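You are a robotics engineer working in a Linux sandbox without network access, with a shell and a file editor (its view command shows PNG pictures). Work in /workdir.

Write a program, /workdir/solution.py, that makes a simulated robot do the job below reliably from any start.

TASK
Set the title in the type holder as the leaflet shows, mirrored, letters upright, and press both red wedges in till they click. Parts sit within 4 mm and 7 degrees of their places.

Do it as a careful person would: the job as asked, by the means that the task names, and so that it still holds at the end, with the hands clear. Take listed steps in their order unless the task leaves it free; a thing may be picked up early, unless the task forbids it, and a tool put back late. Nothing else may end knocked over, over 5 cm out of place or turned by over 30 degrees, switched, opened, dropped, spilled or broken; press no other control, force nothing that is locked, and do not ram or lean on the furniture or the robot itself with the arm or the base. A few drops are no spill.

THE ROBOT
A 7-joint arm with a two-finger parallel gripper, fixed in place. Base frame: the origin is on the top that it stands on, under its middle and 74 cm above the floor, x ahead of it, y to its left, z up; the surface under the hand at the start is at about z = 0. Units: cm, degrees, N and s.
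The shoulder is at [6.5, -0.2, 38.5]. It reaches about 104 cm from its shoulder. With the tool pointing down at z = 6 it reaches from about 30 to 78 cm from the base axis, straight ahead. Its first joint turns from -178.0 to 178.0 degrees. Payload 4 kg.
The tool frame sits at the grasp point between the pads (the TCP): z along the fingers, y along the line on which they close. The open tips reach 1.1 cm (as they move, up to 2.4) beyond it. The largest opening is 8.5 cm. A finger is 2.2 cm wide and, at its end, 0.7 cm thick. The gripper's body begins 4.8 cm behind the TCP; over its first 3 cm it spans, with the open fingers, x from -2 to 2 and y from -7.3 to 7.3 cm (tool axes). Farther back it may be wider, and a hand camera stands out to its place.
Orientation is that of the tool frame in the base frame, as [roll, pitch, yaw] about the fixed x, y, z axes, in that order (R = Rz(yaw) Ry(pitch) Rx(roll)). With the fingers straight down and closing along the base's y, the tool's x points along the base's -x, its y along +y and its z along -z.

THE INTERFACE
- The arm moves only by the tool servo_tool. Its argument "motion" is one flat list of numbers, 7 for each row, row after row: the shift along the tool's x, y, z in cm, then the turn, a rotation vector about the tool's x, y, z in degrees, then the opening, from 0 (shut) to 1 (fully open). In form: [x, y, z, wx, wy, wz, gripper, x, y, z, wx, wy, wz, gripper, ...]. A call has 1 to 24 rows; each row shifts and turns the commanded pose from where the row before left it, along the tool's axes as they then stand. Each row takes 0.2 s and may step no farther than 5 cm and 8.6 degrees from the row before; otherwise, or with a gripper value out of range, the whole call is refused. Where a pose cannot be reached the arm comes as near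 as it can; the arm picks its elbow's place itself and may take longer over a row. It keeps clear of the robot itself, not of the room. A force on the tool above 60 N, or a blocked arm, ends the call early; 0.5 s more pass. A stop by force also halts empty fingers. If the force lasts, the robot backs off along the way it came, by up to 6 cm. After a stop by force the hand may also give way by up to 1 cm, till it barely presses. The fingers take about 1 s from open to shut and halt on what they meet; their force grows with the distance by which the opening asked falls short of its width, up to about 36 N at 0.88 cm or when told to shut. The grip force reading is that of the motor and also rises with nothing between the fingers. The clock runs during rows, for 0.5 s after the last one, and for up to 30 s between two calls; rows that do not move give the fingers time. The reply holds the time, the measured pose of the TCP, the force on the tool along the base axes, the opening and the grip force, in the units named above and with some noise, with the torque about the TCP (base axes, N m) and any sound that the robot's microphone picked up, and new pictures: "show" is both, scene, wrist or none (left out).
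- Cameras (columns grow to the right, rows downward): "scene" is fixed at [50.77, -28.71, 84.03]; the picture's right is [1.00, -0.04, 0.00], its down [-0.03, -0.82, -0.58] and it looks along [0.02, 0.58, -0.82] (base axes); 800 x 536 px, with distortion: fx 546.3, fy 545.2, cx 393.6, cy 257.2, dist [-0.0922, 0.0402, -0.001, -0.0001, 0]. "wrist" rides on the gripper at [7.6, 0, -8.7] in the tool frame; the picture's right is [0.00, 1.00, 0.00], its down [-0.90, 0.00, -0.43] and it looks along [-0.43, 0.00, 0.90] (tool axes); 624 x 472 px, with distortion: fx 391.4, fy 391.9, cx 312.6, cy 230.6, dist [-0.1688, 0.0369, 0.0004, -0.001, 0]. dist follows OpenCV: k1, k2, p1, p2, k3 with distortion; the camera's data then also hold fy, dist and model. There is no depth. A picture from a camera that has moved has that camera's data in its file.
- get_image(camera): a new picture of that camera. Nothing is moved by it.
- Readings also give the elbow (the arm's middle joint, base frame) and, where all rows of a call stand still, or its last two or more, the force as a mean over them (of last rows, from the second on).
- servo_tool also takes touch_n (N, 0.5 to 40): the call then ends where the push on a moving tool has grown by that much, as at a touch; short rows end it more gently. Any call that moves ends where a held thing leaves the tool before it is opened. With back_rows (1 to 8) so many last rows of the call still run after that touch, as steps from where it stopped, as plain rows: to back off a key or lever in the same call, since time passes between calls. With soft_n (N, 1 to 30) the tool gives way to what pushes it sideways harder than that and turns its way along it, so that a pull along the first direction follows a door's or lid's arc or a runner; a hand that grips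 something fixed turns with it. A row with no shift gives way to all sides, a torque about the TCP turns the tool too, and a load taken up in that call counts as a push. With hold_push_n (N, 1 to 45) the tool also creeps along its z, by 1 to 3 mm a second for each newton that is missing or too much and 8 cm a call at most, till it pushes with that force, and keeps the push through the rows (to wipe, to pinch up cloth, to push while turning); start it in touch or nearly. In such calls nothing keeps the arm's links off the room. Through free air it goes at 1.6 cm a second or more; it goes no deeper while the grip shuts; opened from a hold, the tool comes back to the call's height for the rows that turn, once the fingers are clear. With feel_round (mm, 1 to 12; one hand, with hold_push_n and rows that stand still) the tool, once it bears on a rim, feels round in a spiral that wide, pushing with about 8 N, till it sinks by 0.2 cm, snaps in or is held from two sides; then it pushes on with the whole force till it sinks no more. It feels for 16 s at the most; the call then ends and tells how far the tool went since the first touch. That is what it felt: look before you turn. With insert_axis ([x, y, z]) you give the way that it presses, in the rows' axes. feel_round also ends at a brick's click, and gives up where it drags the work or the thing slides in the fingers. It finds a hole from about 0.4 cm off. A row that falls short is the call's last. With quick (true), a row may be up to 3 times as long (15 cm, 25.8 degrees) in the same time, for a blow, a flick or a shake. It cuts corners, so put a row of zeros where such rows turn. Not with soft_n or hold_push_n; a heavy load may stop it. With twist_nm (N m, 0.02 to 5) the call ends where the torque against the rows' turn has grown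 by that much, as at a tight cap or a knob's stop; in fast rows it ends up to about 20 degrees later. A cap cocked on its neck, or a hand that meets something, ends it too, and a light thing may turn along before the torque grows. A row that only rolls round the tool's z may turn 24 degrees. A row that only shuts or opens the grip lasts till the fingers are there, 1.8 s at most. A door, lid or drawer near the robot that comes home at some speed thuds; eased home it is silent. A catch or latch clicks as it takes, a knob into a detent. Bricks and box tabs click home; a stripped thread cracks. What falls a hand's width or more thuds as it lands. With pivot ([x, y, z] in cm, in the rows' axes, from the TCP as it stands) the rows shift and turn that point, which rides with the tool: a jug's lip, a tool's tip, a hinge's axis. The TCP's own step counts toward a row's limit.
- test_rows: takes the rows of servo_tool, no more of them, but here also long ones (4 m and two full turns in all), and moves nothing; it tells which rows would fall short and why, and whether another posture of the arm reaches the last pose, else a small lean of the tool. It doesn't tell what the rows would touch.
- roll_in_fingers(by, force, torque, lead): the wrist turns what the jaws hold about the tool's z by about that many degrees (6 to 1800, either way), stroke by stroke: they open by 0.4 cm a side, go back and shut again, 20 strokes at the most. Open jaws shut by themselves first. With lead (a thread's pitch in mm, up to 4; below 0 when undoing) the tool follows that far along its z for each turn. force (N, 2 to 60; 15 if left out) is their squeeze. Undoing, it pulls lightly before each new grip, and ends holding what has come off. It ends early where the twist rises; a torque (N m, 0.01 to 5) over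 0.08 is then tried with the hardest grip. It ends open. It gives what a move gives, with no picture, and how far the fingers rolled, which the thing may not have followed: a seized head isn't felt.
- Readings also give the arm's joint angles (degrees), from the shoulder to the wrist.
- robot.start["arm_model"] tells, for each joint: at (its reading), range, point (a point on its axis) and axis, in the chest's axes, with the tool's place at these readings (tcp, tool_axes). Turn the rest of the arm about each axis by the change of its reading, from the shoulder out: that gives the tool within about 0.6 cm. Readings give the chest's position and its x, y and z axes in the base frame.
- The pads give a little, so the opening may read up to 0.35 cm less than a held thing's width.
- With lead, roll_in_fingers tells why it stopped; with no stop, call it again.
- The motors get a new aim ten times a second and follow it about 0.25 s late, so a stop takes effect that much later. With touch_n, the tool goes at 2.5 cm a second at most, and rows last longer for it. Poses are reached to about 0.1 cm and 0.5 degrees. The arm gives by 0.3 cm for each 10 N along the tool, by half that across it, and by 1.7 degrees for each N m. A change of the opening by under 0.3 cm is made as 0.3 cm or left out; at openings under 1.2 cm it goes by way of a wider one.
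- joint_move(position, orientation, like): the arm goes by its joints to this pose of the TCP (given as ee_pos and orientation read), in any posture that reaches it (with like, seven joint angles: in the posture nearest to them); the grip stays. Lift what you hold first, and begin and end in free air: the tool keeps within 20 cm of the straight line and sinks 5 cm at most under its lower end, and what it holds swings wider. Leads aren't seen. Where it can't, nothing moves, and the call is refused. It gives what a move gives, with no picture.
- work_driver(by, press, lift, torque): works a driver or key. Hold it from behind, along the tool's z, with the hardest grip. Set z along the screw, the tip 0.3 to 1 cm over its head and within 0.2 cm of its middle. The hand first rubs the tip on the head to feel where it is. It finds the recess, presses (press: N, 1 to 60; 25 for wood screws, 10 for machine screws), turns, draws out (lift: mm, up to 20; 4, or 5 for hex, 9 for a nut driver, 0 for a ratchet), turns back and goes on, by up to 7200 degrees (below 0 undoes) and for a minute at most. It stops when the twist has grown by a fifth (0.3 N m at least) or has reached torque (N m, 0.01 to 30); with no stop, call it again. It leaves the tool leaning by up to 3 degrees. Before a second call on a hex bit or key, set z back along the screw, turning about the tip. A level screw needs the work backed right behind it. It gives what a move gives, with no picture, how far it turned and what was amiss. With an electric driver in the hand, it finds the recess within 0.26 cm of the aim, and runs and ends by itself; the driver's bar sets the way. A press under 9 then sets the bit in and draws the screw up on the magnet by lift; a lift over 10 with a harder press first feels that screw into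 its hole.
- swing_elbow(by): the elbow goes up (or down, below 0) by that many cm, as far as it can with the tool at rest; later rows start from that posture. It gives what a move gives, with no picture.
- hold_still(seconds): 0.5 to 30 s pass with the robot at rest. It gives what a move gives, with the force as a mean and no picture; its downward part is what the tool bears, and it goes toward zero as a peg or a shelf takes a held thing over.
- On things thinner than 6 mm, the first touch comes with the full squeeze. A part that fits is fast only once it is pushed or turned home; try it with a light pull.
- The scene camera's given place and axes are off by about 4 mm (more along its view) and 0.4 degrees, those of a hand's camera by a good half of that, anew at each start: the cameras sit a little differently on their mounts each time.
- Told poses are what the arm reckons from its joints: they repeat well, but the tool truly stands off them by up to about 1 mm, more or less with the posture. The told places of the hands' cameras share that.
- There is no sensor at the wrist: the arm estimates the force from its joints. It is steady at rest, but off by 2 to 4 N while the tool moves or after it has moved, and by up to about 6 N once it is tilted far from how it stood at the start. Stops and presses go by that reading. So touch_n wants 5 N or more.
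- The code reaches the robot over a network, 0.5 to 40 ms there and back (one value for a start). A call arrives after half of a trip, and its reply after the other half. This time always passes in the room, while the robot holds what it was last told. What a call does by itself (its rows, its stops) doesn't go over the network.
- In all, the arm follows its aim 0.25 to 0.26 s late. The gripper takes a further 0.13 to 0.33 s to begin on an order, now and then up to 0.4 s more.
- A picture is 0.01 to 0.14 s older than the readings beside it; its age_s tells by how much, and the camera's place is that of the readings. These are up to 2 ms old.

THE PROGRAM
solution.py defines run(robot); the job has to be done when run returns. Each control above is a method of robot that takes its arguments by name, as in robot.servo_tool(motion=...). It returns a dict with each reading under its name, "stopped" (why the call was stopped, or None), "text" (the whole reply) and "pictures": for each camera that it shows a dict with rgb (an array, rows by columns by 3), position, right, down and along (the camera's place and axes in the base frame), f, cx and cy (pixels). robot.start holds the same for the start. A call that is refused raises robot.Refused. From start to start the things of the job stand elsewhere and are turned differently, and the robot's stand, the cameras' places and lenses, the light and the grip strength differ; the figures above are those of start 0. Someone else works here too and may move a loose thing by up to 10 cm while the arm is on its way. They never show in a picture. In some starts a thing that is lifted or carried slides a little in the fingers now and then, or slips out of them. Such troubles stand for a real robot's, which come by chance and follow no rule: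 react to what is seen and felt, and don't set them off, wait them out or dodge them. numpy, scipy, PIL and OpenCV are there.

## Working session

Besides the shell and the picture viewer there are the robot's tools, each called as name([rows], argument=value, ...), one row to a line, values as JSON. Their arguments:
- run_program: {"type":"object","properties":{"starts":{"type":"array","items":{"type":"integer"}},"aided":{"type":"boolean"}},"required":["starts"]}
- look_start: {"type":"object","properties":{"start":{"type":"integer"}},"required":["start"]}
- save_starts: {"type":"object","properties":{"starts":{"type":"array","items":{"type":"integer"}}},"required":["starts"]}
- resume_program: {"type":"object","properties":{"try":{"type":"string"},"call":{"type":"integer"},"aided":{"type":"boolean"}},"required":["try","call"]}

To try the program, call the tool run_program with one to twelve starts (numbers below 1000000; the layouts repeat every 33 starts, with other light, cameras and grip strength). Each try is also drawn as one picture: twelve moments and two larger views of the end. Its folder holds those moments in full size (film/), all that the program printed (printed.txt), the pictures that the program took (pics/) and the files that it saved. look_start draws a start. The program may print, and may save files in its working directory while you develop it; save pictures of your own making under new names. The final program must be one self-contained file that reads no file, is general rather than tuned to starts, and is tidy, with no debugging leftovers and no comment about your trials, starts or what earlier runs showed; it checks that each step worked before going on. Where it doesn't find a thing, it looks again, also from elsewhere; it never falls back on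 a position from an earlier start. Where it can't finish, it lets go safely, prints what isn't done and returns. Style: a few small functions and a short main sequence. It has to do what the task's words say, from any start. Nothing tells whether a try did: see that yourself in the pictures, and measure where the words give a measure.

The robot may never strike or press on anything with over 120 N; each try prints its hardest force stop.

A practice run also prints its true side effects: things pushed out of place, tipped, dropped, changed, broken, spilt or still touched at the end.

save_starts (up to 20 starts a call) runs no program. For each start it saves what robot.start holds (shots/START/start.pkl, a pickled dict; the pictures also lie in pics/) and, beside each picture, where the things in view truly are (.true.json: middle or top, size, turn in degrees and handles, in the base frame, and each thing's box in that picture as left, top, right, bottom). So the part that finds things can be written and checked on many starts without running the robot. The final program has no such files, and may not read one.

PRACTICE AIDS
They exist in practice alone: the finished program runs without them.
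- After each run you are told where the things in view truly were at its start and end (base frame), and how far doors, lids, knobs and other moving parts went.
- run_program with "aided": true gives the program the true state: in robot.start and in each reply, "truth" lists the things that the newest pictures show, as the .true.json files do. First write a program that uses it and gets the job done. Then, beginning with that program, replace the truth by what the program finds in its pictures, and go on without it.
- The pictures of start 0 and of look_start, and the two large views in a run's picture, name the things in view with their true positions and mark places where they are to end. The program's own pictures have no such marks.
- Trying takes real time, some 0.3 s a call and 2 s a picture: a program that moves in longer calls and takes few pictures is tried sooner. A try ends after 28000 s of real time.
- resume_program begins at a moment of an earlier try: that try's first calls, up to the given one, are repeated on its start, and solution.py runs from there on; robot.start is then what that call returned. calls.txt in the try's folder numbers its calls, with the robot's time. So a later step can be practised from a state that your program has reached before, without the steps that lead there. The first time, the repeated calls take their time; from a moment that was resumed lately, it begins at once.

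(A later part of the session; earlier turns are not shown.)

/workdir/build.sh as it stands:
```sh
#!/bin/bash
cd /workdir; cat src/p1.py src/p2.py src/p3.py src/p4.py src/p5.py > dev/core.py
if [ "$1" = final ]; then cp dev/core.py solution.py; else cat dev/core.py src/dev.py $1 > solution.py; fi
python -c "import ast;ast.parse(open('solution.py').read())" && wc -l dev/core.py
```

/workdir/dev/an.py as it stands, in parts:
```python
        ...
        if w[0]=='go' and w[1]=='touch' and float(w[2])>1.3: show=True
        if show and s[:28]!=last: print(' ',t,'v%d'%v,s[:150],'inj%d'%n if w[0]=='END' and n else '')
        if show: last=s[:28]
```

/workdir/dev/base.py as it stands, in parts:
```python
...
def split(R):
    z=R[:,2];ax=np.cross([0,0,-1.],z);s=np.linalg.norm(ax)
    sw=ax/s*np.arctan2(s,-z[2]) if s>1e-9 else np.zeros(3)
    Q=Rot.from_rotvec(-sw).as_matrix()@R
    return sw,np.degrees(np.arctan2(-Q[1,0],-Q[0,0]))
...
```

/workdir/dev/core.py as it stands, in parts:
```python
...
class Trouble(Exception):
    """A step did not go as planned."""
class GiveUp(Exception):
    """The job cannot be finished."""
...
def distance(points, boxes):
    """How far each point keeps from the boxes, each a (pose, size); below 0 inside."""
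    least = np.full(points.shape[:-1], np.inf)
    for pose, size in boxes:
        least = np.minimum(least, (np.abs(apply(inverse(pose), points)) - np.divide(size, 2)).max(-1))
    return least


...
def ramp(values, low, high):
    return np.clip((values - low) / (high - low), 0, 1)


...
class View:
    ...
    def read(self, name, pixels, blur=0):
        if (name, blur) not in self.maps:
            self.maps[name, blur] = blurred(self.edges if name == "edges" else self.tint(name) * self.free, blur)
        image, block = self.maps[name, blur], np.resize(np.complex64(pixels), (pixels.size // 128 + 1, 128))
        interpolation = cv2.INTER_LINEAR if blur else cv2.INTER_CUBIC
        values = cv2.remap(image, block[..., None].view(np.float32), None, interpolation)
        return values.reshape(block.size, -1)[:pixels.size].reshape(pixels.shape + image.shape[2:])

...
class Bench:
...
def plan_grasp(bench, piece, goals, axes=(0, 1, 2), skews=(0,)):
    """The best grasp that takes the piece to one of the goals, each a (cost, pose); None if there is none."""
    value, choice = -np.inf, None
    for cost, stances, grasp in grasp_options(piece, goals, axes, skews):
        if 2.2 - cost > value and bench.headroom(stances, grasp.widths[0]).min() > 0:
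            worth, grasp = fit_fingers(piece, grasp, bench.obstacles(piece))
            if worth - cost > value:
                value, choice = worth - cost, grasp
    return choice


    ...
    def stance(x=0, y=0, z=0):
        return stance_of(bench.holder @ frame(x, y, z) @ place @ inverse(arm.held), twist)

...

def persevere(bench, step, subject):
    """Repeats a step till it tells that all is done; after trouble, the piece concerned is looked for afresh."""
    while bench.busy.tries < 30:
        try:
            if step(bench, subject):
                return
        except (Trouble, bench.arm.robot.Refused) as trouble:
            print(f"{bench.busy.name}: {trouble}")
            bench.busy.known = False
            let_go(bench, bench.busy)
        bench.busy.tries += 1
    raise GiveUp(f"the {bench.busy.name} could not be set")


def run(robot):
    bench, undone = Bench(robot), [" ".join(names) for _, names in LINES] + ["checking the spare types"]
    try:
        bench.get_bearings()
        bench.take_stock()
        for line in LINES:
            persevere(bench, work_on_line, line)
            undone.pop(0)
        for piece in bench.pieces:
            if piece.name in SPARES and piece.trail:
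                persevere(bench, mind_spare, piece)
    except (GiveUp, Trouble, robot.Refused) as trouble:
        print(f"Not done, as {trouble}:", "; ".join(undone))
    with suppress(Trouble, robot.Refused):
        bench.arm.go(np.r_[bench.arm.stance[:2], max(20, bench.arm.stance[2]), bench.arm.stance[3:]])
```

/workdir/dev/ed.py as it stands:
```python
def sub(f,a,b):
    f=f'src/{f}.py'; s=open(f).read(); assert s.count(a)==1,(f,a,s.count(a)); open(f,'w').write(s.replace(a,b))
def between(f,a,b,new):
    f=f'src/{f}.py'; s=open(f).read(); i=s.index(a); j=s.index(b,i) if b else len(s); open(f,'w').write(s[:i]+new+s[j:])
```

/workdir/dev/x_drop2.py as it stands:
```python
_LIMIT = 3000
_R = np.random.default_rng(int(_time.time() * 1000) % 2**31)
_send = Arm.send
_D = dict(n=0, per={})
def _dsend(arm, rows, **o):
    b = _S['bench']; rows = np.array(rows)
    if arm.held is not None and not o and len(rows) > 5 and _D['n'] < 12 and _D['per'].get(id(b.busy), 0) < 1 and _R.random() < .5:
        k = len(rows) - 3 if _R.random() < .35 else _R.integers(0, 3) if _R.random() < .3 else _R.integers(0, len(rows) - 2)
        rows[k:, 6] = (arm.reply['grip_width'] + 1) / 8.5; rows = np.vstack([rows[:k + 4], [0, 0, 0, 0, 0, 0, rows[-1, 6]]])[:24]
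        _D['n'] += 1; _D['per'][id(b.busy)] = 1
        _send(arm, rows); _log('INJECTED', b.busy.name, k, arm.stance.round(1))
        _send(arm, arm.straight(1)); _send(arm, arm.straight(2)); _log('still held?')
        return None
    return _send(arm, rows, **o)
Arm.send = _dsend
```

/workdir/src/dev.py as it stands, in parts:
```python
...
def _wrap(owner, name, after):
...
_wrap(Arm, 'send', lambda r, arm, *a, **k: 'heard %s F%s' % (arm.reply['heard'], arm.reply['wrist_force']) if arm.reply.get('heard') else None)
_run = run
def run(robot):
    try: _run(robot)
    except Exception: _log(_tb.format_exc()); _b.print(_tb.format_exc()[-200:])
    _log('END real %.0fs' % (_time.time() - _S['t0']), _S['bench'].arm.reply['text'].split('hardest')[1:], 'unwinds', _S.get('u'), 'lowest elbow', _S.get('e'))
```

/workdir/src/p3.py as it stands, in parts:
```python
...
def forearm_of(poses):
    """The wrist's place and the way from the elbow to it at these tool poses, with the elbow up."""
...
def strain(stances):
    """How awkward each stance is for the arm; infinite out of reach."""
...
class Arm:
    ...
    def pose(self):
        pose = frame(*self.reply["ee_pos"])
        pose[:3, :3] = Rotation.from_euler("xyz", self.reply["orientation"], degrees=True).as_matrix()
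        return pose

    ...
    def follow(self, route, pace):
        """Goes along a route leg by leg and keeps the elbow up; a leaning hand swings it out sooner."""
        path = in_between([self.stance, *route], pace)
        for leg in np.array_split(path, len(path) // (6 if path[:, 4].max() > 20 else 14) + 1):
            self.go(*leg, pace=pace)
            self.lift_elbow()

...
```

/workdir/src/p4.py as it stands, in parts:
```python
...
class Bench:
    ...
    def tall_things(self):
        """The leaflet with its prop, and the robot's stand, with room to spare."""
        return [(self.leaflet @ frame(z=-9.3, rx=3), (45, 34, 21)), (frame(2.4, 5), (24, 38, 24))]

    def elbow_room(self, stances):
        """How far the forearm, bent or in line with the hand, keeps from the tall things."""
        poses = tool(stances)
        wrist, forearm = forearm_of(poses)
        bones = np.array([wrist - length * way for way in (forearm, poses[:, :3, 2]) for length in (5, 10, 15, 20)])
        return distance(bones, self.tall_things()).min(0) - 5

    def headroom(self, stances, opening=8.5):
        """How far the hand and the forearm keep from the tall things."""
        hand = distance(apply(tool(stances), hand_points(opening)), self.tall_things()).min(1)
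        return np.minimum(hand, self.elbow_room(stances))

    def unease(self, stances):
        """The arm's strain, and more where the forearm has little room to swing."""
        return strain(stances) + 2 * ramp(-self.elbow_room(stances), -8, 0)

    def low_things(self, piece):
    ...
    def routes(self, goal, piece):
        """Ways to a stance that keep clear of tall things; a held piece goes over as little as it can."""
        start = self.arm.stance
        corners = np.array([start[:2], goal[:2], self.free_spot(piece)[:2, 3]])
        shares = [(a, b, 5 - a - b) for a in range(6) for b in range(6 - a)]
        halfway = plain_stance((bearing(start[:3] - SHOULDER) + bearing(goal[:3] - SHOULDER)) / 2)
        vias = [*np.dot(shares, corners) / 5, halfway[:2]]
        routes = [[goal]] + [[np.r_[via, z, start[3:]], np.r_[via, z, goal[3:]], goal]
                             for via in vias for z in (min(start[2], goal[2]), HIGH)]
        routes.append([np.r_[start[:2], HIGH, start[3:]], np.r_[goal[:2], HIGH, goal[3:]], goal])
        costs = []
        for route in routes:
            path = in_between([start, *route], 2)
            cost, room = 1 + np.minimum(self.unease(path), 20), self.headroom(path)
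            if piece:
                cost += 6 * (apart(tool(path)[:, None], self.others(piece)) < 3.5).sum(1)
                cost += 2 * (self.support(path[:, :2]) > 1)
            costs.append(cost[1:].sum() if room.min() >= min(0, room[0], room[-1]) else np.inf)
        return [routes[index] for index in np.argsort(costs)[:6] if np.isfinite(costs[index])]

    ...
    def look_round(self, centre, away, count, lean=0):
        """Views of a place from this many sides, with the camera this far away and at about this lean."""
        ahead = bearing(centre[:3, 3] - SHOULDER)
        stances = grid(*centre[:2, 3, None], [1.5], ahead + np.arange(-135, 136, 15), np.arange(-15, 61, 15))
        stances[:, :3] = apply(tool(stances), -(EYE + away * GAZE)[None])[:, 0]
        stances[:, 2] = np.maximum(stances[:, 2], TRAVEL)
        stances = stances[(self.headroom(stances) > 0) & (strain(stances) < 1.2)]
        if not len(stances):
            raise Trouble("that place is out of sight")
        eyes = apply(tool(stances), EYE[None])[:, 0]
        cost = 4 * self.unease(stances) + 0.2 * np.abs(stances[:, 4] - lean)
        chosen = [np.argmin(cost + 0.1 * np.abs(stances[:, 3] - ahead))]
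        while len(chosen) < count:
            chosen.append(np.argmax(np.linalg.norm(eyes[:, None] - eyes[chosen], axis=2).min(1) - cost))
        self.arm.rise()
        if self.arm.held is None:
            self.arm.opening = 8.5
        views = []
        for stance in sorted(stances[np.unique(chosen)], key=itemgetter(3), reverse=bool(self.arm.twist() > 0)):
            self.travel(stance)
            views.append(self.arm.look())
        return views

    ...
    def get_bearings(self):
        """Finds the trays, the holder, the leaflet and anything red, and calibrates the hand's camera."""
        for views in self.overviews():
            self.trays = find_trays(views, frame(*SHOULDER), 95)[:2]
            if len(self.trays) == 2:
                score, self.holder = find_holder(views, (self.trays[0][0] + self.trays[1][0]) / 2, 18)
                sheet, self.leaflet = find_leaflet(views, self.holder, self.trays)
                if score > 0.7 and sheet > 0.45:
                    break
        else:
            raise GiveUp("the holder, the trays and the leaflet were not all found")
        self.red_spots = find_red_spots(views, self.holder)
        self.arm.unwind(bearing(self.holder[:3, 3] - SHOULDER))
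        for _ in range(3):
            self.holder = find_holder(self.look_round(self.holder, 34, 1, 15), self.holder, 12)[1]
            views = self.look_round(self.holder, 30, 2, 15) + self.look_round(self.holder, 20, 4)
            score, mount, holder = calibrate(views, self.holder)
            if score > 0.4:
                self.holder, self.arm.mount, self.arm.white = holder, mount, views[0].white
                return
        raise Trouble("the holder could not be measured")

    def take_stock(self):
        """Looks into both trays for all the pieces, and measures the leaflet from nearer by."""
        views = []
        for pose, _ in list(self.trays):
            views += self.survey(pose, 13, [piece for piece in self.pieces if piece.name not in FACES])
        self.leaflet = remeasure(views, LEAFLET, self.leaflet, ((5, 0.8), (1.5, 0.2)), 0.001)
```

```bash
cd /workdir && python - <<'E'
exec(open('dev/ed.py').read())
sub('p3','(6 if path[:, 4].max() > 20 else 14)','(6 if np.abs(path[:, 4]).max() > 20 else 14)')
sub('p4','''    def unease(self, stances):
        """The arm's strain, and more where the forearm has little room to swing."""
        return strain(stances) + 2 * ramp(-self.elbow_room(stances), -8, 0)
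''','''    def cramp(self, stances):
        """From 0 to 1, how little room the forearm has to swing."""
        return ramp(-self.elbow_room(stances), -8, 0)
''')
sub('p4','1 + np.minimum(self.unease(path), 20), self.headroom(path)','1 + np.minimum(strain(path), 20) + 2 * self.cramp(path), self.headroom(path)')
sub('p4','cost = 4 * self.unease(stances) + 0.2','cost = 4 * strain(stances) + 8 * self.cramp(stances) + 0.2')
sub('p5','''            if worth - cost > value:
''','''            worth -= 0.5 * bench.cramp(stances).max()
            if worth - cost > value:
''')
s=open('src/dev.py').read()
s=s.replace("_run = run\n","""def _lean(r, arm, *a, **k):
    t = arm.reply['text']; h = t.split('hardest')[1][:45].split('\\n')[0] if 'hardest' in t else ''
    if 'leant' in t or h != _S.get('h', ''):
        _S['h'] = h
        return 'PRINT LEANT %s %s J%s E%s %s' % (h, arm.stance.round(), arm.reply['joint angles'], arm.reply['elbow'], [l for l in t.split('\\n') if 'leant' in l])
    b = _S['bench']
    if b.leaflet is not None:
        w = forearm_of(arm.pose())[0]; d = distance(np.linspace(w, arm.reply['elbow'], 8), b.tall_things()[:1]).min()
        _S['d'] = min(_S.get('d', 99), d)
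        if d < 8: return 'NEAR %.1f %s J%s E%s' % (d, arm.stance.round(), np.round(arm.reply['joint angles']), np.round(arm.reply['elbow']))
_wrap(Arm, 'send', _lean)
_run = run
""").replace("_S.get('e'))\n","_S.get('e'), 'nearest %.1f' % _S.get('d', 99))\n")
open('src/dev.py','w').write(s)
s=open('dev/an.py').read()
s=s.replace("        if show and s[:28]","        if 'LEANT' in s or 'NEAR' in s: show=True\n        if show and s[:28]")
open('dev/an.py','w').write(s)
E
tail -3 src/dev.py; cat src/p2.py
```

```text
    try: _run(robot)
    except Exception: _log(_tb.format_exc()); _b.print(_tb.format_exc()[-200:])
    _log('END real %.0fs' % (_time.time() - _S['t0']), _S['bench'].arm.reply['text'].split('hardest')[1:], 'unwinds', _S.get('u'), 'lowest elbow', _S.get('e'), 'nearest %.1f' % _S.get('d', 99))


# ---------------------------------------------------------------- pieces

# The six ways a box can rest: upright, on either x side, on either y side, face down.
STANDS = np.array([frame(), frame(ry=90), frame(ry=-90), frame(rz=90) @ frame(rx=90), frame(rz=90) @ frame(rx=-90),
                   frame(rx=180)])
FACE_HEIGHT = 1.46


class Piece:
    """One loose part: where it was last seen, whether that still holds, and whether its head end is known."""

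    def __init__(self, name):
        self.name, self.pose, self.trail = name, None, []
        self.known, self.headed, self.locked, self.tries = False, True, False, 0
        if name in FACES:
            self.shape = Shape((FACES[name][0], 1.8, 2.8), "brass")
        else:
            self.shape = Shape((1.4, 1.8, 3.4), "red") if name == "wedge" else Shape((2.95, 1.8, 2.5), "metal")
        self.size = self.shape.size

    def stand(self):
        """Index of the nearest way of resting, and whether it rests so without a tilt."""
        level = STANDS[:, 2, :3] @ self.pose[2, :3]
        return int(level.argmax()), bool(level.max() > 0.995)

    def upright(self):
        return self.stand() == (0, True)

    def stays_put(self):
        """Whether it has been found at the same place time and again."""
        return len(self.trail) > 2 and apart(np.array(self.trail[-3:]), self.pose).max() < 0.5

    def height(self, pose):
        return np.abs(pose[2, :3]) @ self.size


@cache
def glyph(name, scale):
    """The face of a type as a picture with this many pixels to the cm; rows run along its y."""
    outlines = [np.array([point.split(",") for point in text.split()], float) for text in FACES[name][1:]]
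    pixels = np.round(np.maximum(np.abs(outlines[0]).max(0) + 8, 40) * scale / 50)
    canvas = np.zeros(np.int32(pixels[::-1] * 8), np.float32)
    cv2.fillPoly(canvas, [np.int32(128 * (outline * scale / 100 + pixels / 2) - 8) for outline in outlines], 1, shift=4)
    return cv2.resize(blurred(canvas, 0.24 * scale), np.int32(pixels), interpolation=cv2.INTER_AREA)


def face_plane(rows, columns, scale):
    """The pixel centres of a picture that lies in the face of a type."""
    return grid([FACE_HEIGHT], *[(np.arange(count) - (count - 1) / 2) / scale for count in (rows, columns)])[:, ::-1]


def facing(view, poses, axis):
    """Cosine between an axis of a piece and the way to the camera; 0 where the piece is out of sight."""
    eye = (inverse(poses) @ view.pose)[:, :3, 3]
    in_sight = view.read("free", view.pixels(np.array([[0, 0, 1.4]]), poses))[:, 0] > 0.5
    return eye[:, axis] / np.linalg.norm(eye, axis=1) * in_sight


def likeness(views, name, poses):
    """Correlation of a glyph with what shows on the face, and the weight of the views that see it."""
    pattern, total, weights = glyph(name, 16), 0, 1e-6
    points, pattern = face_plane(*pattern.shape, 16), (pattern.ravel() - pattern.mean()) / pattern.std()
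    for view in views:
        seen, weight = view.read("light", view.pixels(points, poses)), ramp(facing(view, poses, 2), 0.25, 0.55)
        total += weight * (seen @ pattern) / len(pattern) / np.hypot(seen.std(1), 0.15 * seen.mean(1) + 1)
        weights += weight
    return total / weights, weights


def ribbing(views, poses):
    """Strength of the three ribs below a wedge's head, and the weight of the views that see them."""
    heights, total, weights = np.linspace(0.35, 1.4, 28), 0, 1e-6
    wave = np.hanning(len(heights)) * np.exp(2j * np.pi * heights / 0.275)
    for view, side in product(views, (-1, 1)):
        pixels = view.pixels(grid(np.linspace(-0.4, 0.4, 11), [0.92 * side], heights), poses)
        profile = np.log(view.read("light", pixels).clip(1)).reshape(len(poses), -1, len(heights)).mean(1)
        weight = ramp(side * facing(view, poses, 1), 0.25, 0.55)
        total += weight * np.abs(np.gradient(profile, axis=1) @ wave)
        weights += weight
    return total / weights, weights


def face_seeds(view, name, centre, radius):
    """Rough poses of upright types round this centre, which also gives their height."""
    scale, seeds = 12, []
    count, pattern = int(2 * scale * (radius + 1.3)), glyph(name, scale)
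    for yaw in range(0, 360, 10):
        pose = frame(*centre[:3, 3], rz=yaw)
        picture = view.read("light", view.pixels(face_plane(count, count, scale), pose).reshape(count, count))
        scores = cv2.matchTemplate(picture, pattern, cv2.TM_CCOEFF_NORMED)
        peaks = np.argwhere((scores > 0.6) & (scores == cv2.dilate(scores, np.ones((9, 9)))))
        seeds += list(pose @ frame(*((peaks - (np.array(scores.shape) - 1) / 2) / scale).T[::-1]))
    return np.reshape(seeds, (-1, 4, 4))


def refit(views, piece, pose, play=0.15):
    """(score, pose) of a piece that lies about as expected; 1 is a good score."""
    upright = pose[2, 2] > 0.995
    if upright and piece.name in FACES:
        stages = [lambda poses: likeness(views, piece.name, poses)[0] / 0.9] * 2
    else:
        shape, shift = piece.shape, np.eye(4)
        if upright and abs(pose[2, 3] - piece.size[2] / 2 - SLOT_FLOOR) < 0.3:  # in a slot only its top shows
            shape, shift = Shape((*piece.size[:2], 0.4), shape.tint), frame(z=piece.size[2] / 2 - 0.2)
        stages = [lambda poses, blur=blur, tinted=tinted: match(views, shape, poses @ shift, blur, tinted) / 0.58
                  for blur, tinted in ((2, 0.7), (0.7, 0.3))]
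    for score, spread in zip(stages, (play, 0.04)):
        pose = adjust(score, pose, spread * np.array([1, 1, 0, 0, 0, 30]), rounds=7, tries=96)
    return score(pose[None])[0], pose


def other_sides(pose):
    """The poses of a box that lies in line with this one, but with its edges swapped."""
    return pose @ np.array([*STANDS[[1, 3]], *(STANDS[[0, 1, 3]] @ frame(rz=90))])


def tilted_fits(views, shape, poses, blur):
    """(score, pose) of fits at any tilt, near these poses or tumbled about the first of them."""
    def settle(pose):
        for spread, fine in ((0.3, blur), (0.08, 0.7)):
            pose = adjust(lambda poses: match(views, shape, poses, fine), pose,
                          spread * np.array([1, 1, 1, 50, 50, 50]), rounds=12, tries=160)
        return match(views, shape, pose[None], 0.7)[0], pose

    tumbled = frame(*RANDOM.normal(poses[0][:3, 3], 0.3, (6000, 3)).T)
    tumbled[:, :3, :3] = Rotation.from_quat(RANDOM.normal(size=(len(tumbled), 4))).as_matrix()
    fits = [settle(pose) for pose in [*poses, *tumbled[np.argsort(-match(views, shape, tumbled, blur))[:5]]]]
    return fits + [settle(pose) for pose in other_sides(max(fits, key=best)[1])]


def way_round(views, piece, pose, expected):
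    """The pose, of those that fill the same box, that its markings bear out, and whether they show its head."""
    turns = range(0, 360, 90 if abs(piece.size[0] - piece.size[1]) < 0.35 else 180)
    poses = np.array([pose @ frame(rx=over) @ frame(rz=turn) for over in (0, 180) for turn in turns])
    if piece.name in FACES:
        strength, weight = likeness(views, piece.name, poses)
        marks = (strength - 0.35) * np.minimum(weight, 1)
    elif piece.name == "wedge":
        strength, weight = ribbing(views, poses)
        marks = (strength - strength.mean()) / (strength.mean() + 0.02) * np.minimum(weight, 1) / 2
    else:
        marks = poses[:, 2, 2]
    trust = 0.001 if piece.name == "S" else 0.02  # an S differs only slightly from itself turned round
    choice = np.argmax(marks + trust * (poses * expected)[:, :3, :3].sum((1, 2)))
    return poses[choice], piece.name == "spacer" or bool(np.ptp(marks.reshape(2, -1).max(1)) > 0.25)
```

```bash
cd /workdir && python - <<'E'
exec(open('dev/ed.py').read())
sub('p4','raise Trouble("the holder could not be measured")','raise GiveUp("the holder could not be measured")')
sub('p5','''def persevere(bench, step, subject):''','''def look_about(bench):
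    """Gets to know the bench and what lies on it; tells when that is done."""
    bench.get_bearings()
    bench.take_stock()
    return True


def persevere(bench, step, *subject):''')
sub('p5','if step(bench, subject):','if step(bench, *subject):')
sub('p5','''        bench.get_bearings()
        bench.take_stock()
        for line''','''        persevere(bench, look_about)
        for line''')
E
./build.sh dev/x_drop2.py
```

```text
1329 dev/core.py
```

run_program(starts=[264,270,286,113,277,64,210,287,289,267,266,282], aided=true)

```text
start 264: the program ran to its end; ended at 1458 s after 931 calls; force stops 0; side effects: none; picture: runs/033_start264/film.png
truly, at the start (base frame, cm): type holder middle [51.2, 21.7, 1.2], turned 29.0 degrees; letter m type middle [35.6, 12.9, 1.9], turned 55.0 degrees; letter i type middle [40.6, 9.2, 1.9], turned 58.0 degrees; letter n type middle [42.4, 1.3, 1.9], turned 55.0 degrees; letter u type middle [37.5, 5.1, 1.9], turned 56.0 degrees; letter t type middle [29.4, 4.6, 1.9], turned 58.0 degrees; letter e type middle [39.3, -2.8, 1.9], turned 49.0 degrees; letter s type middle [32.5, 8.8, 1.9], turned 49.0 degrees; spacer block middle [58.3, 43.2, 1.8], turned 56.0 degrees; figure two type middle [61.4, 47.3, 1.9], turned 58.0 degrees; figure zero type middle [65.1, 31.6, 1.9], turned 56.0 degrees; figure two type middle [63.3, 39.5, 1.9], turned 55.0 degrees; figure six type middle [55.2, 39.0, 1.9], turned 47.0 degrees; spacer block middle [66.4, 43.6, 1.8], turned 47.0 degrees; locking wedge middle [68.2, 35.7, 2.2], turned 53.0 degrees; locking wedge middle [79.0, 46.3, 0.7], turned -16.0 degrees
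truly, at the end (base frame, cm): type holder middle [51.2, 21.7, 1.2], turned 29.0 degrees; letter m type middle [54.6, 26.7, 2.8], turned 29.0 degrees; letter i type middle [53.2, 25.9, 2.8], turned 29.0 degrees; letter n type middle [51.9, 25.2, 2.8], turned 29.0 degrees; letter u type middle [50.4, 24.3, 2.8], turned 29.0 degrees; spacer block middle [49.4, 18.1, 2.7], turned 30.0 degrees; figure two type middle [54.9, 21.1, 2.8], turned 29.0 degrees; figure zero type middle [53.7, 20.5, 2.8], turned 29.0 degrees; figure two type middle [52.6, 19.8, 2.8], turned 29.0 degrees; figure six type middle [51.3, 19.2, 2.8], turned 29.0 degrees; spacer block middle [56.7, 22.2, 2.7], turned -151.0 degrees; locking wedge middle [47.4, 16.9, 3.1], turned -151.0 degrees; figure five type middle [60.1, 35.3, 1.9], turned 49.0 degrees; figure type tray middle [63.3, 39.5, 0.7], turned 53.0 degrees; spine title leaflet middle [26.8, 35.3, 13.3], turned 55.0 degrees; letter type tray middle [37.5, 5.1, 0.7], turned 53.0 degrees

start 270: the program ran to its end; ended at 1781 s after 1121 calls; force stops 0; side effects: none; picture: runs/033_start270/film.png
truly, at the start (base frame, cm): type holder middle [52.4, 10.4, 1.2], turned 31.0 degrees; letter m type middle [38.9, 3.4, 1.9], turned 39.0 degrees; letter i type middle [42.7, -1.6, 1.9], turned 42.0 degrees; letter n type middle [42.3, -9.6, 1.9], turned 39.0 degrees; letter u type middle [38.6, -4.7, 1.9], turned 40.0 degrees; letter t type middle [30.7, -3.0, 1.9], turned 42.0 degrees; letter e type middle [38.2, -12.8, 1.9], turned 33.0 degrees; letter s type middle [34.8, 0.2, 1.9], turned 33.0 degrees; spacer block middle [68.9, 26.4, 1.8], turned 40.0 degrees; figure two type middle [73.0, 29.5, 1.9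], turned 42.0 degrees; figure zero type middle [72.3, 13.4, 1.9], turned 40.0 degrees; figure two type middle [72.7, 21.4, 1.9], turned 39.0 degrees; figure six type middle [64.8, 23.2, 1.9], turned 31.0 degrees; spacer block middle [76.8, 24.6, 1.8], turned 31.0 degrees; locking wedge middle [76.5, 16.5, 2.2], turned 37.0 degrees; locking wedge middle [89.9, 19.3, 0.7], turned -35.0 degrees
truly, at the end (base frame, cm): type holder middle [52.4, 10.4, 1.2], turned 31.0 degrees; letter m type middle [55.6, 15.4, 2.8], turned 31.0 degrees; letter i type middle [54.3, 14.6, 2.8], turned 31.0 degrees; letter n type middle [53.0, 13.9, 2.8], turned 31.0 degrees; letter u type middle [51.5, 12.9, 2.8], turned 31.0 degrees; letter t type middle [50.1, 12.1, 2.8], turned 31.0 degrees; letter e type middle [48.7, 11.3, 2.8], turned 31.0 degrees; letter s type middle [47.4, 10.5, 2.8], turned 30.0 degrees; spacer block middle [57.9, 10.9, 2.7], turned 30.0 degrees; figure two type middle [56.1, 9.8, 2.8], turned 30.0 degrees; figure zero type middle [54.9, 9.2, 2.8], turned 30.0 degrees; figure two type middle [53.8, 8.5, 2.8], turned 30.0 degrees; figure six type middle [52.6, 7.8, 2.8], turned 30.0 degrees; spacer block middle [50.7, 6.7, 2.7], turned 30.0 degrees; locking wedge middle [46.1, 9.8, 3.1], turned -150.0 degrees; locking wedge middle [48.7, 5.5, 3.1], turned 30.0 degrees

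start 286: the program ran to its end; ended at 1425 s after 911 calls; force stops 0; side effects: none; picture: runs/033_start286/film.png
truly, at the start (base frame, cm): type holder middle [54.0, 15.2, 1.2], turned 137.0 degrees; letter m type middle [33.7, 9.9, 1.9], turned 49.0 degrees; letter i type middle [38.2, 5.7, 1.9], turned 52.0 degrees; letter n type middle [39.2, -2.4, 1.9], turned 49.0 degrees; letter u type middle [34.7, 1.9, 1.9], turned 50.0 degrees; letter t type middle [26.6, 2.4, 1.9], turned 52.0 degrees; letter e type middle [35.6, -6.2, 1.9], turned 43.0 degrees; letter s type middle [30.2, 6.1, 1.9], turned 43.0 degrees; spacer block middle [59.7, 37.4, 1.8], turned 50.0 degrees; figure two type middle [63.3, 41.1, 1.9], turned 52.0 degrees; figure zero type middle [65.2, 25.0, 1.9], turned 50.0 degrees; figure two type middle [64.2, 33.1, 1.9], turned 49.0 degrees; figure six type middle [56.2, 33.6, 1.9], turned 41.0 degrees; spacer block middle [67.8, 36.9, 1.8], turned 41.0 degrees; locking wedge middle [68.7, 28.8, 2.2], turned 47.0 degrees; locking wedge middle [77.1, 35.7, 0.7], turned -172.0 degrees
truly, at the end (base frame, cm): type holder middle [54.0, 15.2, 1.2], turned 137.0 degrees; letter m type middle [48.2, 16.8, 2.8], turned 137.0 degrees; letter i type middle [49.4, 15.7, 2.8], turned 137.0 degrees; letter n type middle [50.5, 14.8, 2.8], turned 137.0 degrees; letter u type middle [51.8, 13.6, 2.8], turned 137.0 degrees; letter t type middle [53.0, 12.5, 2.8], turned 137.0 degrees; letter e type middle [54.1, 11.4, 2.8], turned 137.0 degrees; letter s type middle [55.2, 10.4, 2.8], turned 136.0 degrees; spacer block middle [51.9, 20.3, 2.7], turned 137.0 degrees; figure two type middle [55.4, 17.1, 2.8], turned 137.0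 degrees; figure zero type middle [54.3, 17.9, 2.8], turned 137.0 degrees; figure two type middle [53.4, 18.9, 2.8], turned 137.0 degrees; figure six type middle [56.3, 16.1, 2.8], turned 137.0 degrees; spacer block middle [58.0, 14.6, 2.7], turned 137.0 degrees; locking wedge middle [56.4, 9.3, 3.1], turned 138.0 degrees; locking wedge middle [59.7, 13.0, 3.1], turned -43.0 degrees

start 113: the program ran to its end; ended at 2454 s after 1485 calls; force stops 0; side effects: none; picture: runs/033_start113/film.png
truly, at the start (base frame, cm): type holder middle [55.2, 0.4, 1.2], turned 154.0 degrees; letter m type middle [34.7, 0.5, 1.9], turned 36.0 degrees; letter i type middle [38.2, -4.7, 1.9], turned 39.0 degrees; letter n type middle [37.3, -12.7, 1.9], turned 36.0 degrees; letter u type middle [33.8, -7.5, 1.9], turned 37.0 degrees; letter t type middle [26.1, -5.3, 1.9], turned 39.0 degrees; letter e type middle [32.9, -15.6, 1.9], turned 30.0 degrees; letter s type middle [30.4, -2.4, 1.9], turned 30.0 degrees; spacer block middle [66.2, 21.4, 1.8], turned 37.0 degrees; figure two type middle [70.5, 24.3, 1.9], turned 39.0 degrees; figure zero type middle [68.7, 8.2, 1.9], turned 37.0 degrees; figure two type middle [69.6, 16.3, 1.9], turned 36.0 degrees; figure six type middle [61.9, 18.6, 1.9], turned 28.0 degrees; spacer block middle [74.0, 19.2, 1.8], turned 28.0 degrees; locking wedge middle [84.5, 14.4, 0.7], turned 77.0 degrees; locking wedge middle [87.8, 19.4, 0.7], turned -46.0 degrees
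truly, at the end (base frame, cm): type holder middle [55.2, 0.4, 1.2], turned 154.0 degrees; letter m type middle [49.2, 0.4, 2.8], turned 154.0 degrees; letter i type middle [50.6, -0.4, 2.8], turned 154.0 degrees; letter n type middle [51.9, -1.0, 2.8], turned 154.0 degrees; letter u type middle [53.5, -1.8, 2.8], turned 154.0 degrees; letter t type middle [55.0, -2.5, 2.8], turned 153.0 degrees; letter e type middle [56.4, -3.2, 2.8], turned 154.0 degrees; letter s type middle [57.7, -3.8, 2.8], turned 154.0 degrees; spacer block middle [59.2, 1.0, 2.7], turned 153.0 degrees; figure two type middle [53.6, 3.8, 2.8], turned 154.0 degrees; figure zero type middle [54.8, 3.2, 2.8], turned 153.0 degrees; figure two type middle [56.0, 2.6, 2.8], turned 153.0 degrees; figure six type middle [57.2, 2.0, 2.8], turned 153.0 degrees; spacer block middle [51.7, 4.7, 2.7], turned -26.0 degrees; locking wedge middle [59.1, -4.5, 3.1], turned -27.0 degrees; locking wedge middle [61.3, -0.1, 3.1], turned 153.0 degrees

start 277: the program ran to its end; ended at 1755 s after 1108 calls; force stops 0; side effects: none; picture: runs/033_start277/film.png
truly, at the start (base frame, cm): type holder middle [55.6, 14.9, 1.2], turned -8.0 degrees; letter m type middle [35.4, 8.8, 1.9], turned 52.0 degrees; letter i type middle [40.1, 4.8, 1.9], turned 55.0 degrees; letter n type middle [41.5, -3.1, 1.9], turned 52.0 degrees; letter u type middle [36.8, 0.9, 1.9], turned 53.0 degrees; letter t type middle [28.7, 0.9, 1.9], turned 55.0 degrees; letter e type middle [38.2, -7.1, 1.9], turned 46.0 degrees; letter s type middle [32.1, 4.9, 1.9], turned 46.0 degrees; spacer block middle [59.8, 37.7, 1.8], turned 53.0 degrees; figure two type middle [63.1, 41.7, 1.9], turned 55.0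 degrees; figure zero type middle [65.9, 25.8, 1.9], turned 53.0 degrees; figure two type middle [64.5, 33.7, 1.9], turned 52.0 degrees; figure six type middle [56.4, 33.8, 1.9], turned 44.0 degrees; spacer block middle [67.8, 37.7, 1.8], turned 44.0 degrees; locking wedge middle [69.2, 29.8, 2.2], turned 50.0 degrees; locking wedge middle [81.8, 40.6, 0.7], turned -97.0 degrees
truly, at the end (base frame, cm): type holder middle [55.6, 14.9, 1.2], turned -8.0 degrees; letter m type middle [61.3, 16.8, 2.8], turned -8.0 degrees; letter i type middle [59.7, 17.1, 2.8], turned -8.0 degrees; letter n type middle [58.3, 17.3, 2.8], turned -8.0 degrees; letter u type middle [56.5, 17.5, 2.8], turned -8.0 degrees; letter t type middle [54.8, 17.7, 2.8], turned -8.0 degrees; letter e type middle [53.3, 17.9, 2.8], turned -8.0 degrees; letter s type middle [51.9, 18.1, 2.8], turned -8.0 degrees; spacer block middle [52.0, 13.0, 2.7], turned -8.0 degrees; figure two type middle [55.6, 12.6, 2.8], turned -8.0 degrees; figure zero type middle [56.9, 12.3, 2.8], turned -8.0 degrees; figure two type middle [58.2, 12.2, 2.8], turned -8.0 degrees; figure six type middle [54.2, 12.8, 2.8], turned -8.0 degrees; spacer block middle [60.2, 11.9, 2.7], turned -8.0 degrees; locking wedge middle [50.3, 18.3, 3.1], turned -8.0 degrees; locking wedge middle [49.6, 13.4, 3.1], turned 172.0 degrees

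start 64: the program ran to its end; ended at 890 s after 481 calls; force stops 0; side effects: none; picture: runs/033_start64/film.png
truly, at the start (base frame, cm): type holder middle [33.4, 8.6, 1.2], turned -118.0 degrees; letter m type middle [40.0, 24.0, 1.9], turned -97.0 degrees; letter i type middle [33.9, 24.9, 1.9], turned -94.0 degrees; letter n type middle [28.6, 31.0, 1.9], turned -97.0 degrees; letter u type middle [34.7, 30.1, 1.9], turned -96.0 degrees; letter t type middle [41.6, 34.2, 1.9], turned -94.0 degrees; letter e type middle [29.4, 36.2, 1.9], turned -103.0 degrees; letter s type middle [40.8, 29.1, 1.9], turned -103.0 degrees; spacer block middle [34.0, -13.4, 1.8], turned -96.0 degrees; figure two type middle [33.2, -18.5, 1.9], turned -94.0 degrees; figure zero type middle [22.6, -6.3, 1.9], turned -96.0 degrees; figure two type middle [27.9, -12.4, 1.9], turned -97.0 degrees; figure six type middle [34.9, -8.2, 1.9], turned -105.0 degrees; spacer block middle [27.1, -17.5, 1.8], turned -105.0 degrees; locking wedge middle [21.8, -11.4, 2.2], turned -99.0 degrees; locking wedge middle [21.7, -24.3, 0.7], turned -19.0 degrees
truly, at the end (base frame, cm): type holder middle [33.4, 8.6, 1.2], turned -118.0 degrees; letter m type middle [33.3, 2.6, 2.8], turned -118.0 degrees; letter i type middle [35.1, 6.2, 2.4], turned -28.0 degrees; letter n type middle [28.6, 31.0, 1.9], turned -97.0 degrees; letter u type middle [34.7, 30.1, 1.9], turned -96.0 degrees; letter t type middle [41.6, 34.2, 1.9], turned -94.0 degrees; letter e type middle [29.4, 36.2, 1.9], turned -103.0 degrees; letter s type middle [40.8, 29.1, 1.9], turned -103.0 degrees; spacer block middle [34.0, -13.4, 1.8], turned -96.0 degrees; figure two type middle [33.2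, -18.5, 1.9], turned -94.0 degrees; figure zero type middle [22.6, -6.3, 1.9], turned -96.0 degrees; figure two type middle [27.9, -12.4, 1.9], turned -97.0 degrees; figure six type middle [34.9, -8.2, 1.9], turned -105.0 degrees; spacer block middle [27.1, -17.5, 1.8], turned -105.0 degrees; locking wedge middle [21.8, -11.4, 2.2], turned -99.0 degrees; locking wedge middle [21.7, -24.3, 0.7], turned -19.0 degrees
Not done, as the I could not be set: M I N U T E S wedge; spacer 2 0 2 6 spacer wedge; checking the spare types

start 210: the program ran to its end; ended at 69 s after 61 calls; force stops 0; side effects: none; picture: runs/033_start210/film.png
truly, at the start (base frame, cm): type holder middle [34.7, 42.2, 1.2], turned 161.0 degrees; letter m type middle [22.3, 24.8, 1.9], turned 85.0 degrees; letter i type middle [28.4, 24.0, 1.9], turned 88.0 degrees; letter n type middle [33.9, 18.0, 1.9], turned 85.0 degrees; letter u type middle [27.8, 18.8, 1.9], turned 86.0 degrees; letter t type middle [20.9, 14.5, 1.9], turned 88.0 degrees; letter e type middle [33.2, 12.9, 1.9], turned 79.0 degrees; letter s type middle [21.6, 19.6, 1.9], turned 79.0 degrees; spacer block middle [27.2, 62.3, 1.8], turned 86.0 degrees; figure two type middle [27.8, 67.4, 1.9], turned 88.0 degrees; figure zero type middle [38.8, 55.5, 1.9], turned 86.0 degrees; figure two type middle [33.3, 61.5, 1.9], turned 85.0 degrees; figure six type middle [26.5, 57.1, 1.9], turned 77.0 degrees; spacer block middle [34.0, 66.6, 1.8], turned 77.0 degrees; locking wedge middle [39.5, 60.7, 2.2], turned 83.0 degrees; locking wedge middle [39.9, 74.8, 0.7], turned 159.0 degrees
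truly, at the end (base frame, cm): type holder middle [34.7, 42.2, 1.2], turned 161.0 degrees; letter m type middle [22.3, 24.8, 1.9], turned 85.0 degrees; letter i type middle [28.4, 24.0, 1.9], turned 88.0 degrees; letter n type middle [33.9, 18.0, 1.9], turned 85.0 degrees; letter u type middle [27.8, 18.8, 1.9], turned 86.0 degrees; letter t type middle [20.9, 14.5, 1.9], turned 88.0 degrees; letter e type middle [33.2, 12.9, 1.9], turned 79.0 degrees; letter s type middle [21.6, 19.6, 1.9], turned 79.0 degrees; spacer block middle [27.2, 62.3, 1.8], turned 86.0 degrees; figure two type middle [27.8, 67.4, 1.9], turned 88.0 degrees; figure zero type middle [38.8, 55.5, 1.9], turned 86.0 degrees; figure two type middle [33.3, 61.5, 1.9], turned 85.0 degrees; figure six type middle [26.5, 57.1, 1.9], turned 77.0 degrees; spacer block middle [34.0, 66.6, 1.8], turned 77.0 degrees; locking wedge middle [39.5, 60.7, 2.2], turned 83.0 degrees; locking wedge middle [39.9, 74.8, 0.7], turned 159.0 degrees
Not done, as the M could not be set: M I N U T E S wedge; spacer 2 0 2 6 spacer wedge; checking the spare types
olution.py", line 1403, in _watch
    if arm.reply['clock'] > _LIMIT or _S.get('f', 0) > 30: raise _Abort()
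                                                           ^^^^^^^^^^^^^^
<run_path>._Abort

start 287: the program ran to its end; ended at 1467 s after 969 calls; force stops 0; side effects: none; picture: runs/033_start287/film.png
truly, at the start (base frame, cm): type holder middle [34.6, 38.8, 1.2], turned -159.0 degrees; letter m type middle [25.2, 23.7, 1.9], turned 82.0 degrees; letter i type middle [31.3, 22.6, 1.9], turned 85.0 degrees; letter n type middle [36.5, 16.4, 1.9], turned 82.0 degrees; letter u type middle [30.4, 17.5, 1.9], turned 83.0 degrees; letter t type middle [23.4, 13.5, 1.9], turned 85.0 degrees; letter e type middle [35.6, 11.3, 1.9], turned 76.0 degrees; letter s type middle [24.3, 18.6, 1.9], turned 76.0 degrees; spacer block middle [32.0, 60.9, 1.8], turned 83.0 degrees; figure two type middle [32.9, 66.0, 1.9], turned 85.0 degrees; figure zero type middle [43.3, 53.6, 1.9], turned 83.0 degrees; figure two type middle [38.1, 59.8, 1.9], turned 82.0 degrees; figure six type middle [31.1, 55.8, 1.9], turned 74.0 degrees; spacer block middle [39.0, 64.9, 1.8], turned 74.0 degrees; locking wedge middle [44.6, 73.0, 0.7], turned 35.0 degrees; locking wedge middle [49.4, 74.1, 0.7], turned -98.0 degrees
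truly, at the end (base frame, cm): type holder middle [34.6, 38.8, 1.2], turned -159.0 degrees; letter m type middle [30.6, 34.4, 2.8], turned -159.0 degrees; letter i type middle [32.1, 34.9, 2.8], turned -159.0 degrees; letter n type middle [33.4, 35.5, 2.8], turned -159.0 degrees; letter u type middle [35.1, 36.1, 2.8], turned -159.0 degrees; letter t type middle [36.6, 36.7, 2.8], turned -158.0 degrees; letter e type middle [38.1, 37.2, 2.8], turned -158.0 degrees; letter s type middle [39.4, 37.8, 2.8], turned -159.0 degrees; spacer block middle [36.9, 42.2, 2.7], turned 21.0 degrees; figure two type middle [33.5, 40.8, 2.8], turned -159.0 degrees; figure zero type middle [32.3, 40.4, 2.8], turned -159.0 degrees; figure two type middle [31.1, 39.9, 2.8], turned -159.0 degrees; figure six type middle [34.8, 41.4, 2.8], turned -159.0 degrees; spacer block middle [29.1, 39.1, 2.7], turned -159.0 degrees; locking wedge middle [40.9, 38.3, 3.1], turned 21.0 degrees; locking wedge middle [39.1, 43.0, 3.1], turned -159.0 degrees

start 289: the program ran to its end; ended at 2183 s after 1383 calls; force stops 0; side effects: none; picture: runs/033_start289/film.png
truly, at the start (base frame, cm): type holder middle [52.4, 3.0, 1.2], turned 141.0 degrees; letter m type middle [36.1, -2.8, 1.9], turned 35.0 degrees; letter i type middle [39.5, -8.0, 1.9], turned 38.0 degrees; letter n type middle [38.5, -16.0, 1.9], turned 35.0 degrees; letter u type middle [35.1, -10.8, 1.9], turned 36.0 degrees; letter t type middle [27.4, -8.5, 1.9], turned 38.0 degrees; letter e type middle [34.2, -18.8, 1.9], turned 29.0 degrees; letter s type middle [31.7, -5.6, 1.9], turned 29.0 degrees; spacer block middle [67.7, 17.9, 1.8], turned 36.0 degrees; figure two type middle [72.1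, 20.8, 1.9], turned 38.0 degrees; figure zero type middle [70.2, 4.7, 1.9], turned 36.0 degrees; figure two type middle [71.1, 12.7, 1.9], turned 35.0 degrees; figure six type middle [63.4, 15.1, 1.9], turned 27.0 degrees; spacer block middle [75.5, 15.6, 1.8], turned 27.0 degrees; locking wedge middle [88.8, 11.3, 0.7], turned 10.0 degrees; locking wedge middle [86.9, 15.9, 0.7], turned -142.0 degrees
truly, at the end (base frame, cm): type holder middle [52.4, 3.0, 1.2], turned 141.0 degrees; letter m type middle [46.6, 4.3, 2.8], turned 141.0 degrees; letter i type middle [47.8, 3.3, 2.8], turned 141.0 degrees; letter n type middle [48.9, 2.4, 2.8], turned 141.0 degrees; letter u type middle [50.3, 1.3, 2.8], turned 141.0 degrees; letter t type middle [51.6, 0.2, 2.8], turned 141.0 degrees; letter e type middle [52.8, -0.8, 2.8], turned 141.0 degrees; letter s type middle [54.0, -1.7, 2.8], turned 141.0 degrees; spacer block middle [50.0, 8.0, 2.7], turned 141.0 degrees; figure two type middle [51.6, 6.7, 2.8], turned 141.0 degrees; figure zero type middle [52.6, 5.8, 2.8], turned -39.0 degrees; figure two type middle [53.7, 5.0, 2.8], turned 141.0 degrees; figure six type middle [54.7, 4.1, 2.8], turned 141.0 degrees; spacer block middle [56.4, 2.6, 2.7], turned 141.0 degrees; locking wedge middle [55.1, -2.7, 3.1], turned -39.0 degrees; locking wedge middle [58.3, 1.2, 3.1], turned -39.0 degrees

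start 267: the program ran to its end; ended at 2335 s after 1387 calls; force stops 0; side effects: none; picture: runs/033_start267/film.png
truly, at the start (base frame, cm): type holder middle [46.8, 25.1, 1.2], turned -109.0 degrees; letter m type middle [30.3, 16.5, 1.9], turned 62.0 degrees; letter i type middle [35.6, 13.4, 1.9], turned 65.0 degrees; letter n type middle [38.4, 5.8, 1.9], turned 62.0 degrees; letter u type middle [33.0, 8.9, 1.9], turned 63.0 degrees; letter t type middle [25.0, 7.5, 1.9], turned 65.0 degrees; letter e type middle [35.8, 1.3, 1.9], turned 56.0 degrees; letter s type middle [27.7, 12.0, 1.9], turned 56.0 degrees; spacer block middle [49.2, 49.2, 1.8], turned 63.0 degrees; figure two type middle [51.8, 53.7, 1.9], turned 65.0 degrees; figure zero type middle [57.3, 38.5, 1.9], turned 63.0 degrees; figure two type middle [54.6, 46.1, 1.9], turned 62.0 degrees; figure six type middle [46.6, 44.7, 1.9], turned 54.0 degrees; spacer block middle [57.2, 50.6, 1.8], turned 54.0 degrees; locking wedge middle [60.0, 43.0, 2.2], turned 60.0 degrees; locking wedge middle [73.3, 52.5, 0.7], turned 105.0 degrees
truly, at the end (base frame, cm): type holder middle [46.8, 25.1, 1.2], turned -109.0 degrees; letter m type middle [47.7, 19.2, 2.8], turned -109.0 degrees; letter i type middle [48.2, 20.7, 2.8], turned -109.0 degrees; letter n type middle [48.6, 22.0, 2.8], turned -109.0 degrees; letter u type middle [49.3, 23.7, 2.8], turned -109.0 degrees; letter t type middle [49.7, 25.3, 2.8], turned -109.0 degrees; letter e type middle [50.3, 26.8, 2.8], turned -109.0 degrees; letter s type middle [50.7, 28.2, 2.8], turned -109.0 degrees; spacer block middle [45.7, 29.0, 2.7], turned 71.0 degrees; figure two type middle [44.5, 25.6, 2.8],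 turned -109.0 degrees; figure zero type middle [44.2, 24.3, 2.8], turned -109.0 degrees; figure two type middle [43.7, 23.0, 2.8], turned -109.0 degrees; figure six type middle [45.0, 26.9, 2.8], turned -109.0 degrees; spacer block middle [43.0, 21.1, 2.7], turned 71.0 degrees; locking wedge middle [51.2, 29.6, 3.1], turned 71.0 degrees; locking wedge middle [46.5, 31.2, 3.1], turned -108.0 degrees

start 266: the program ran to its end; ended at 1614 s after 1042 calls; force stops 0; side effects: none; picture: runs/033_start266/film.png
truly, at the start (base frame, cm): type holder middle [51.0, -0.3, 1.2], turned 125.0 degrees; letter m type middle [35.1, -4.5, 1.9], turned 32.0 degrees; letter i type middle [38.2, -9.9, 1.9], turned 35.0 degrees; letter n type middle [36.8, -17.8, 1.9], turned 32.0 degrees; letter u type middle [33.7, -12.5, 1.9], turned 33.0 degrees; letter t type middle [26.1, -9.7, 1.9], turned 35.0 degrees; letter e type middle [32.3, -20.4, 1.9], turned 26.0 degrees; letter s type middle [30.6, -7.1, 1.9], turned 26.0 degrees; spacer block middle [67.9, 14.4, 1.8], turned 33.0 degrees; figure two type middle [72.4, 17.0, 1.9], turned 35.0 degrees; figure zero type middle [69.6, 1.1, 1.9], turned 33.0 degrees; figure two type middle [71.0, 9.0, 1.9], turned 32.0 degrees; figure six type middle [63.4, 11.8, 1.9], turned 24.0 degrees; spacer block middle [75.5, 11.6, 1.8], turned 24.0 degrees; locking wedge middle [87.6, 7.0, 0.7], turned 147.0 degrees; locking wedge middle [78.6, 6.3, 2.2], turned 30.0 degrees
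truly, at the end (base frame, cm): type holder middle [51.0, -0.3, 1.2], turned 125.0 degrees; letter m type middle [45.7, 2.5, 2.8], turned 125.0 degrees; letter i type middle [46.7, 1.2, 2.8], turned 125.0 degrees; letter n type middle [47.5, 0.0, 2.8], turned 125.0 degrees; letter u type middle [48.6, -1.4, 2.8], turned 126.0 degrees; letter t type middle [49.5, -2.8, 2.8], turned 126.0 degrees; letter e type middle [50.4, -4.0, 2.8], turned 126.0 degrees; letter s type middle [51.2, -5.2, 2.8], turned 125.0 degrees; spacer block middle [50.0, 5.1, 2.7], turned 125.0 degrees; figure two type middle [52.7, 1.2, 2.8], turned 126.0 degrees; figure zero type middle [52.0, 2.3, 2.8], turned 126.0 degrees; figure two type middle [51.2, 3.4, 2.8], turned 126.0 degrees; figure six type middle [53.6, 0.1, 2.8], turned 126.0 degrees; spacer block middle [54.9, -1.7, 2.7], turned 125.0 degrees; locking wedge middle [56.2, -3.6, 3.1], turned -54.0 degrees; locking wedge middle [52.2, -6.5, 3.1], turned 125.0 degrees

start 282: the program ran to its end; ended at 2364 s after 1430 calls; force stops 0; side effects: none; picture: runs/033_start282/film.png
truly, at the start (base frame, cm): type holder middle [38.5, 31.3, 1.2], turned -105.0 degrees; letter m type middle [27.8, 19.5, 1.9], turned 61.0 degrees; letter i type middle [33.1, 16.3, 1.9], turned 64.0 degrees; letter n type middle [35.8, 8.7, 1.9], turned 61.0 degrees; letter u type middle [30.5, 11.9, 1.9], turned 62.0 degrees; letter t type middle [22.5, 10.5, 1.9], turned 64.0 degrees; letter e type middle [33.2, 4.2, 1.9], turned 55.0 degrees; letter s type middle [25.2, 15.0, 1.9], turned 55.0 degrees; spacer block middle [47.0, 52.1, 1.8], turned 62.0 degrees; figure two type middle [49.6, 56.5, 1.9], turned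 64.0 degrees; figure zero type middle [55.0, 41.3, 1.9], turned 62.0 degrees; figure two type middle [52.3, 48.9, 1.9], turned 61.0 degrees; figure six type middle [44.3, 47.6, 1.9], turned 53.0 degrees; spacer block middle [55.0, 53.4, 1.8], turned 53.0 degrees; locking wedge middle [68.5, 57.7, 0.7], turned -56.0 degrees; locking wedge middle [66.1, 53.2, 0.7], turned -12.0 degrees
truly, at the end (base frame, cm): type holder middle [38.5, 31.3, 1.2], turned -105.0 degrees; letter m type middle [39.7, 25.4, 2.8], turned -105.0 degrees; letter i type middle [40.1, 27.0, 2.8], turned -105.0 degrees; letter n type middle [40.5, 28.4, 2.8], turned -105.0 degrees; letter u type middle [41.0, 30.1, 2.8], turned -105.0 degrees; letter t type middle [41.4, 31.7, 2.8], turned -105.0 degrees; letter e type middle [41.8, 33.2, 2.8], turned -105.0 degrees; letter s type middle [42.2, 34.6, 2.8], turned -106.0 degrees; spacer block middle [35.0, 27.1, 2.7], turned 75.0 degrees; figure two type middle [36.2, 31.6, 2.8], turned -105.0 degrees; figure zero type middle [35.9, 30.3, 2.8], turned -105.0 degrees; figure two type middle [35.5, 29.1, 2.8], turned -105.0 degrees; figure six type middle [36.6, 33.0, 2.8], turned -105.0 degrees; spacer block middle [37.1, 35.1, 2.7], turned -105.0 degrees; locking wedge middle [37.8, 37.4, 3.1], turned -105.0 degrees; locking wedge middle [42.6, 36.1, 3.1], turned 75.0 degrees
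```

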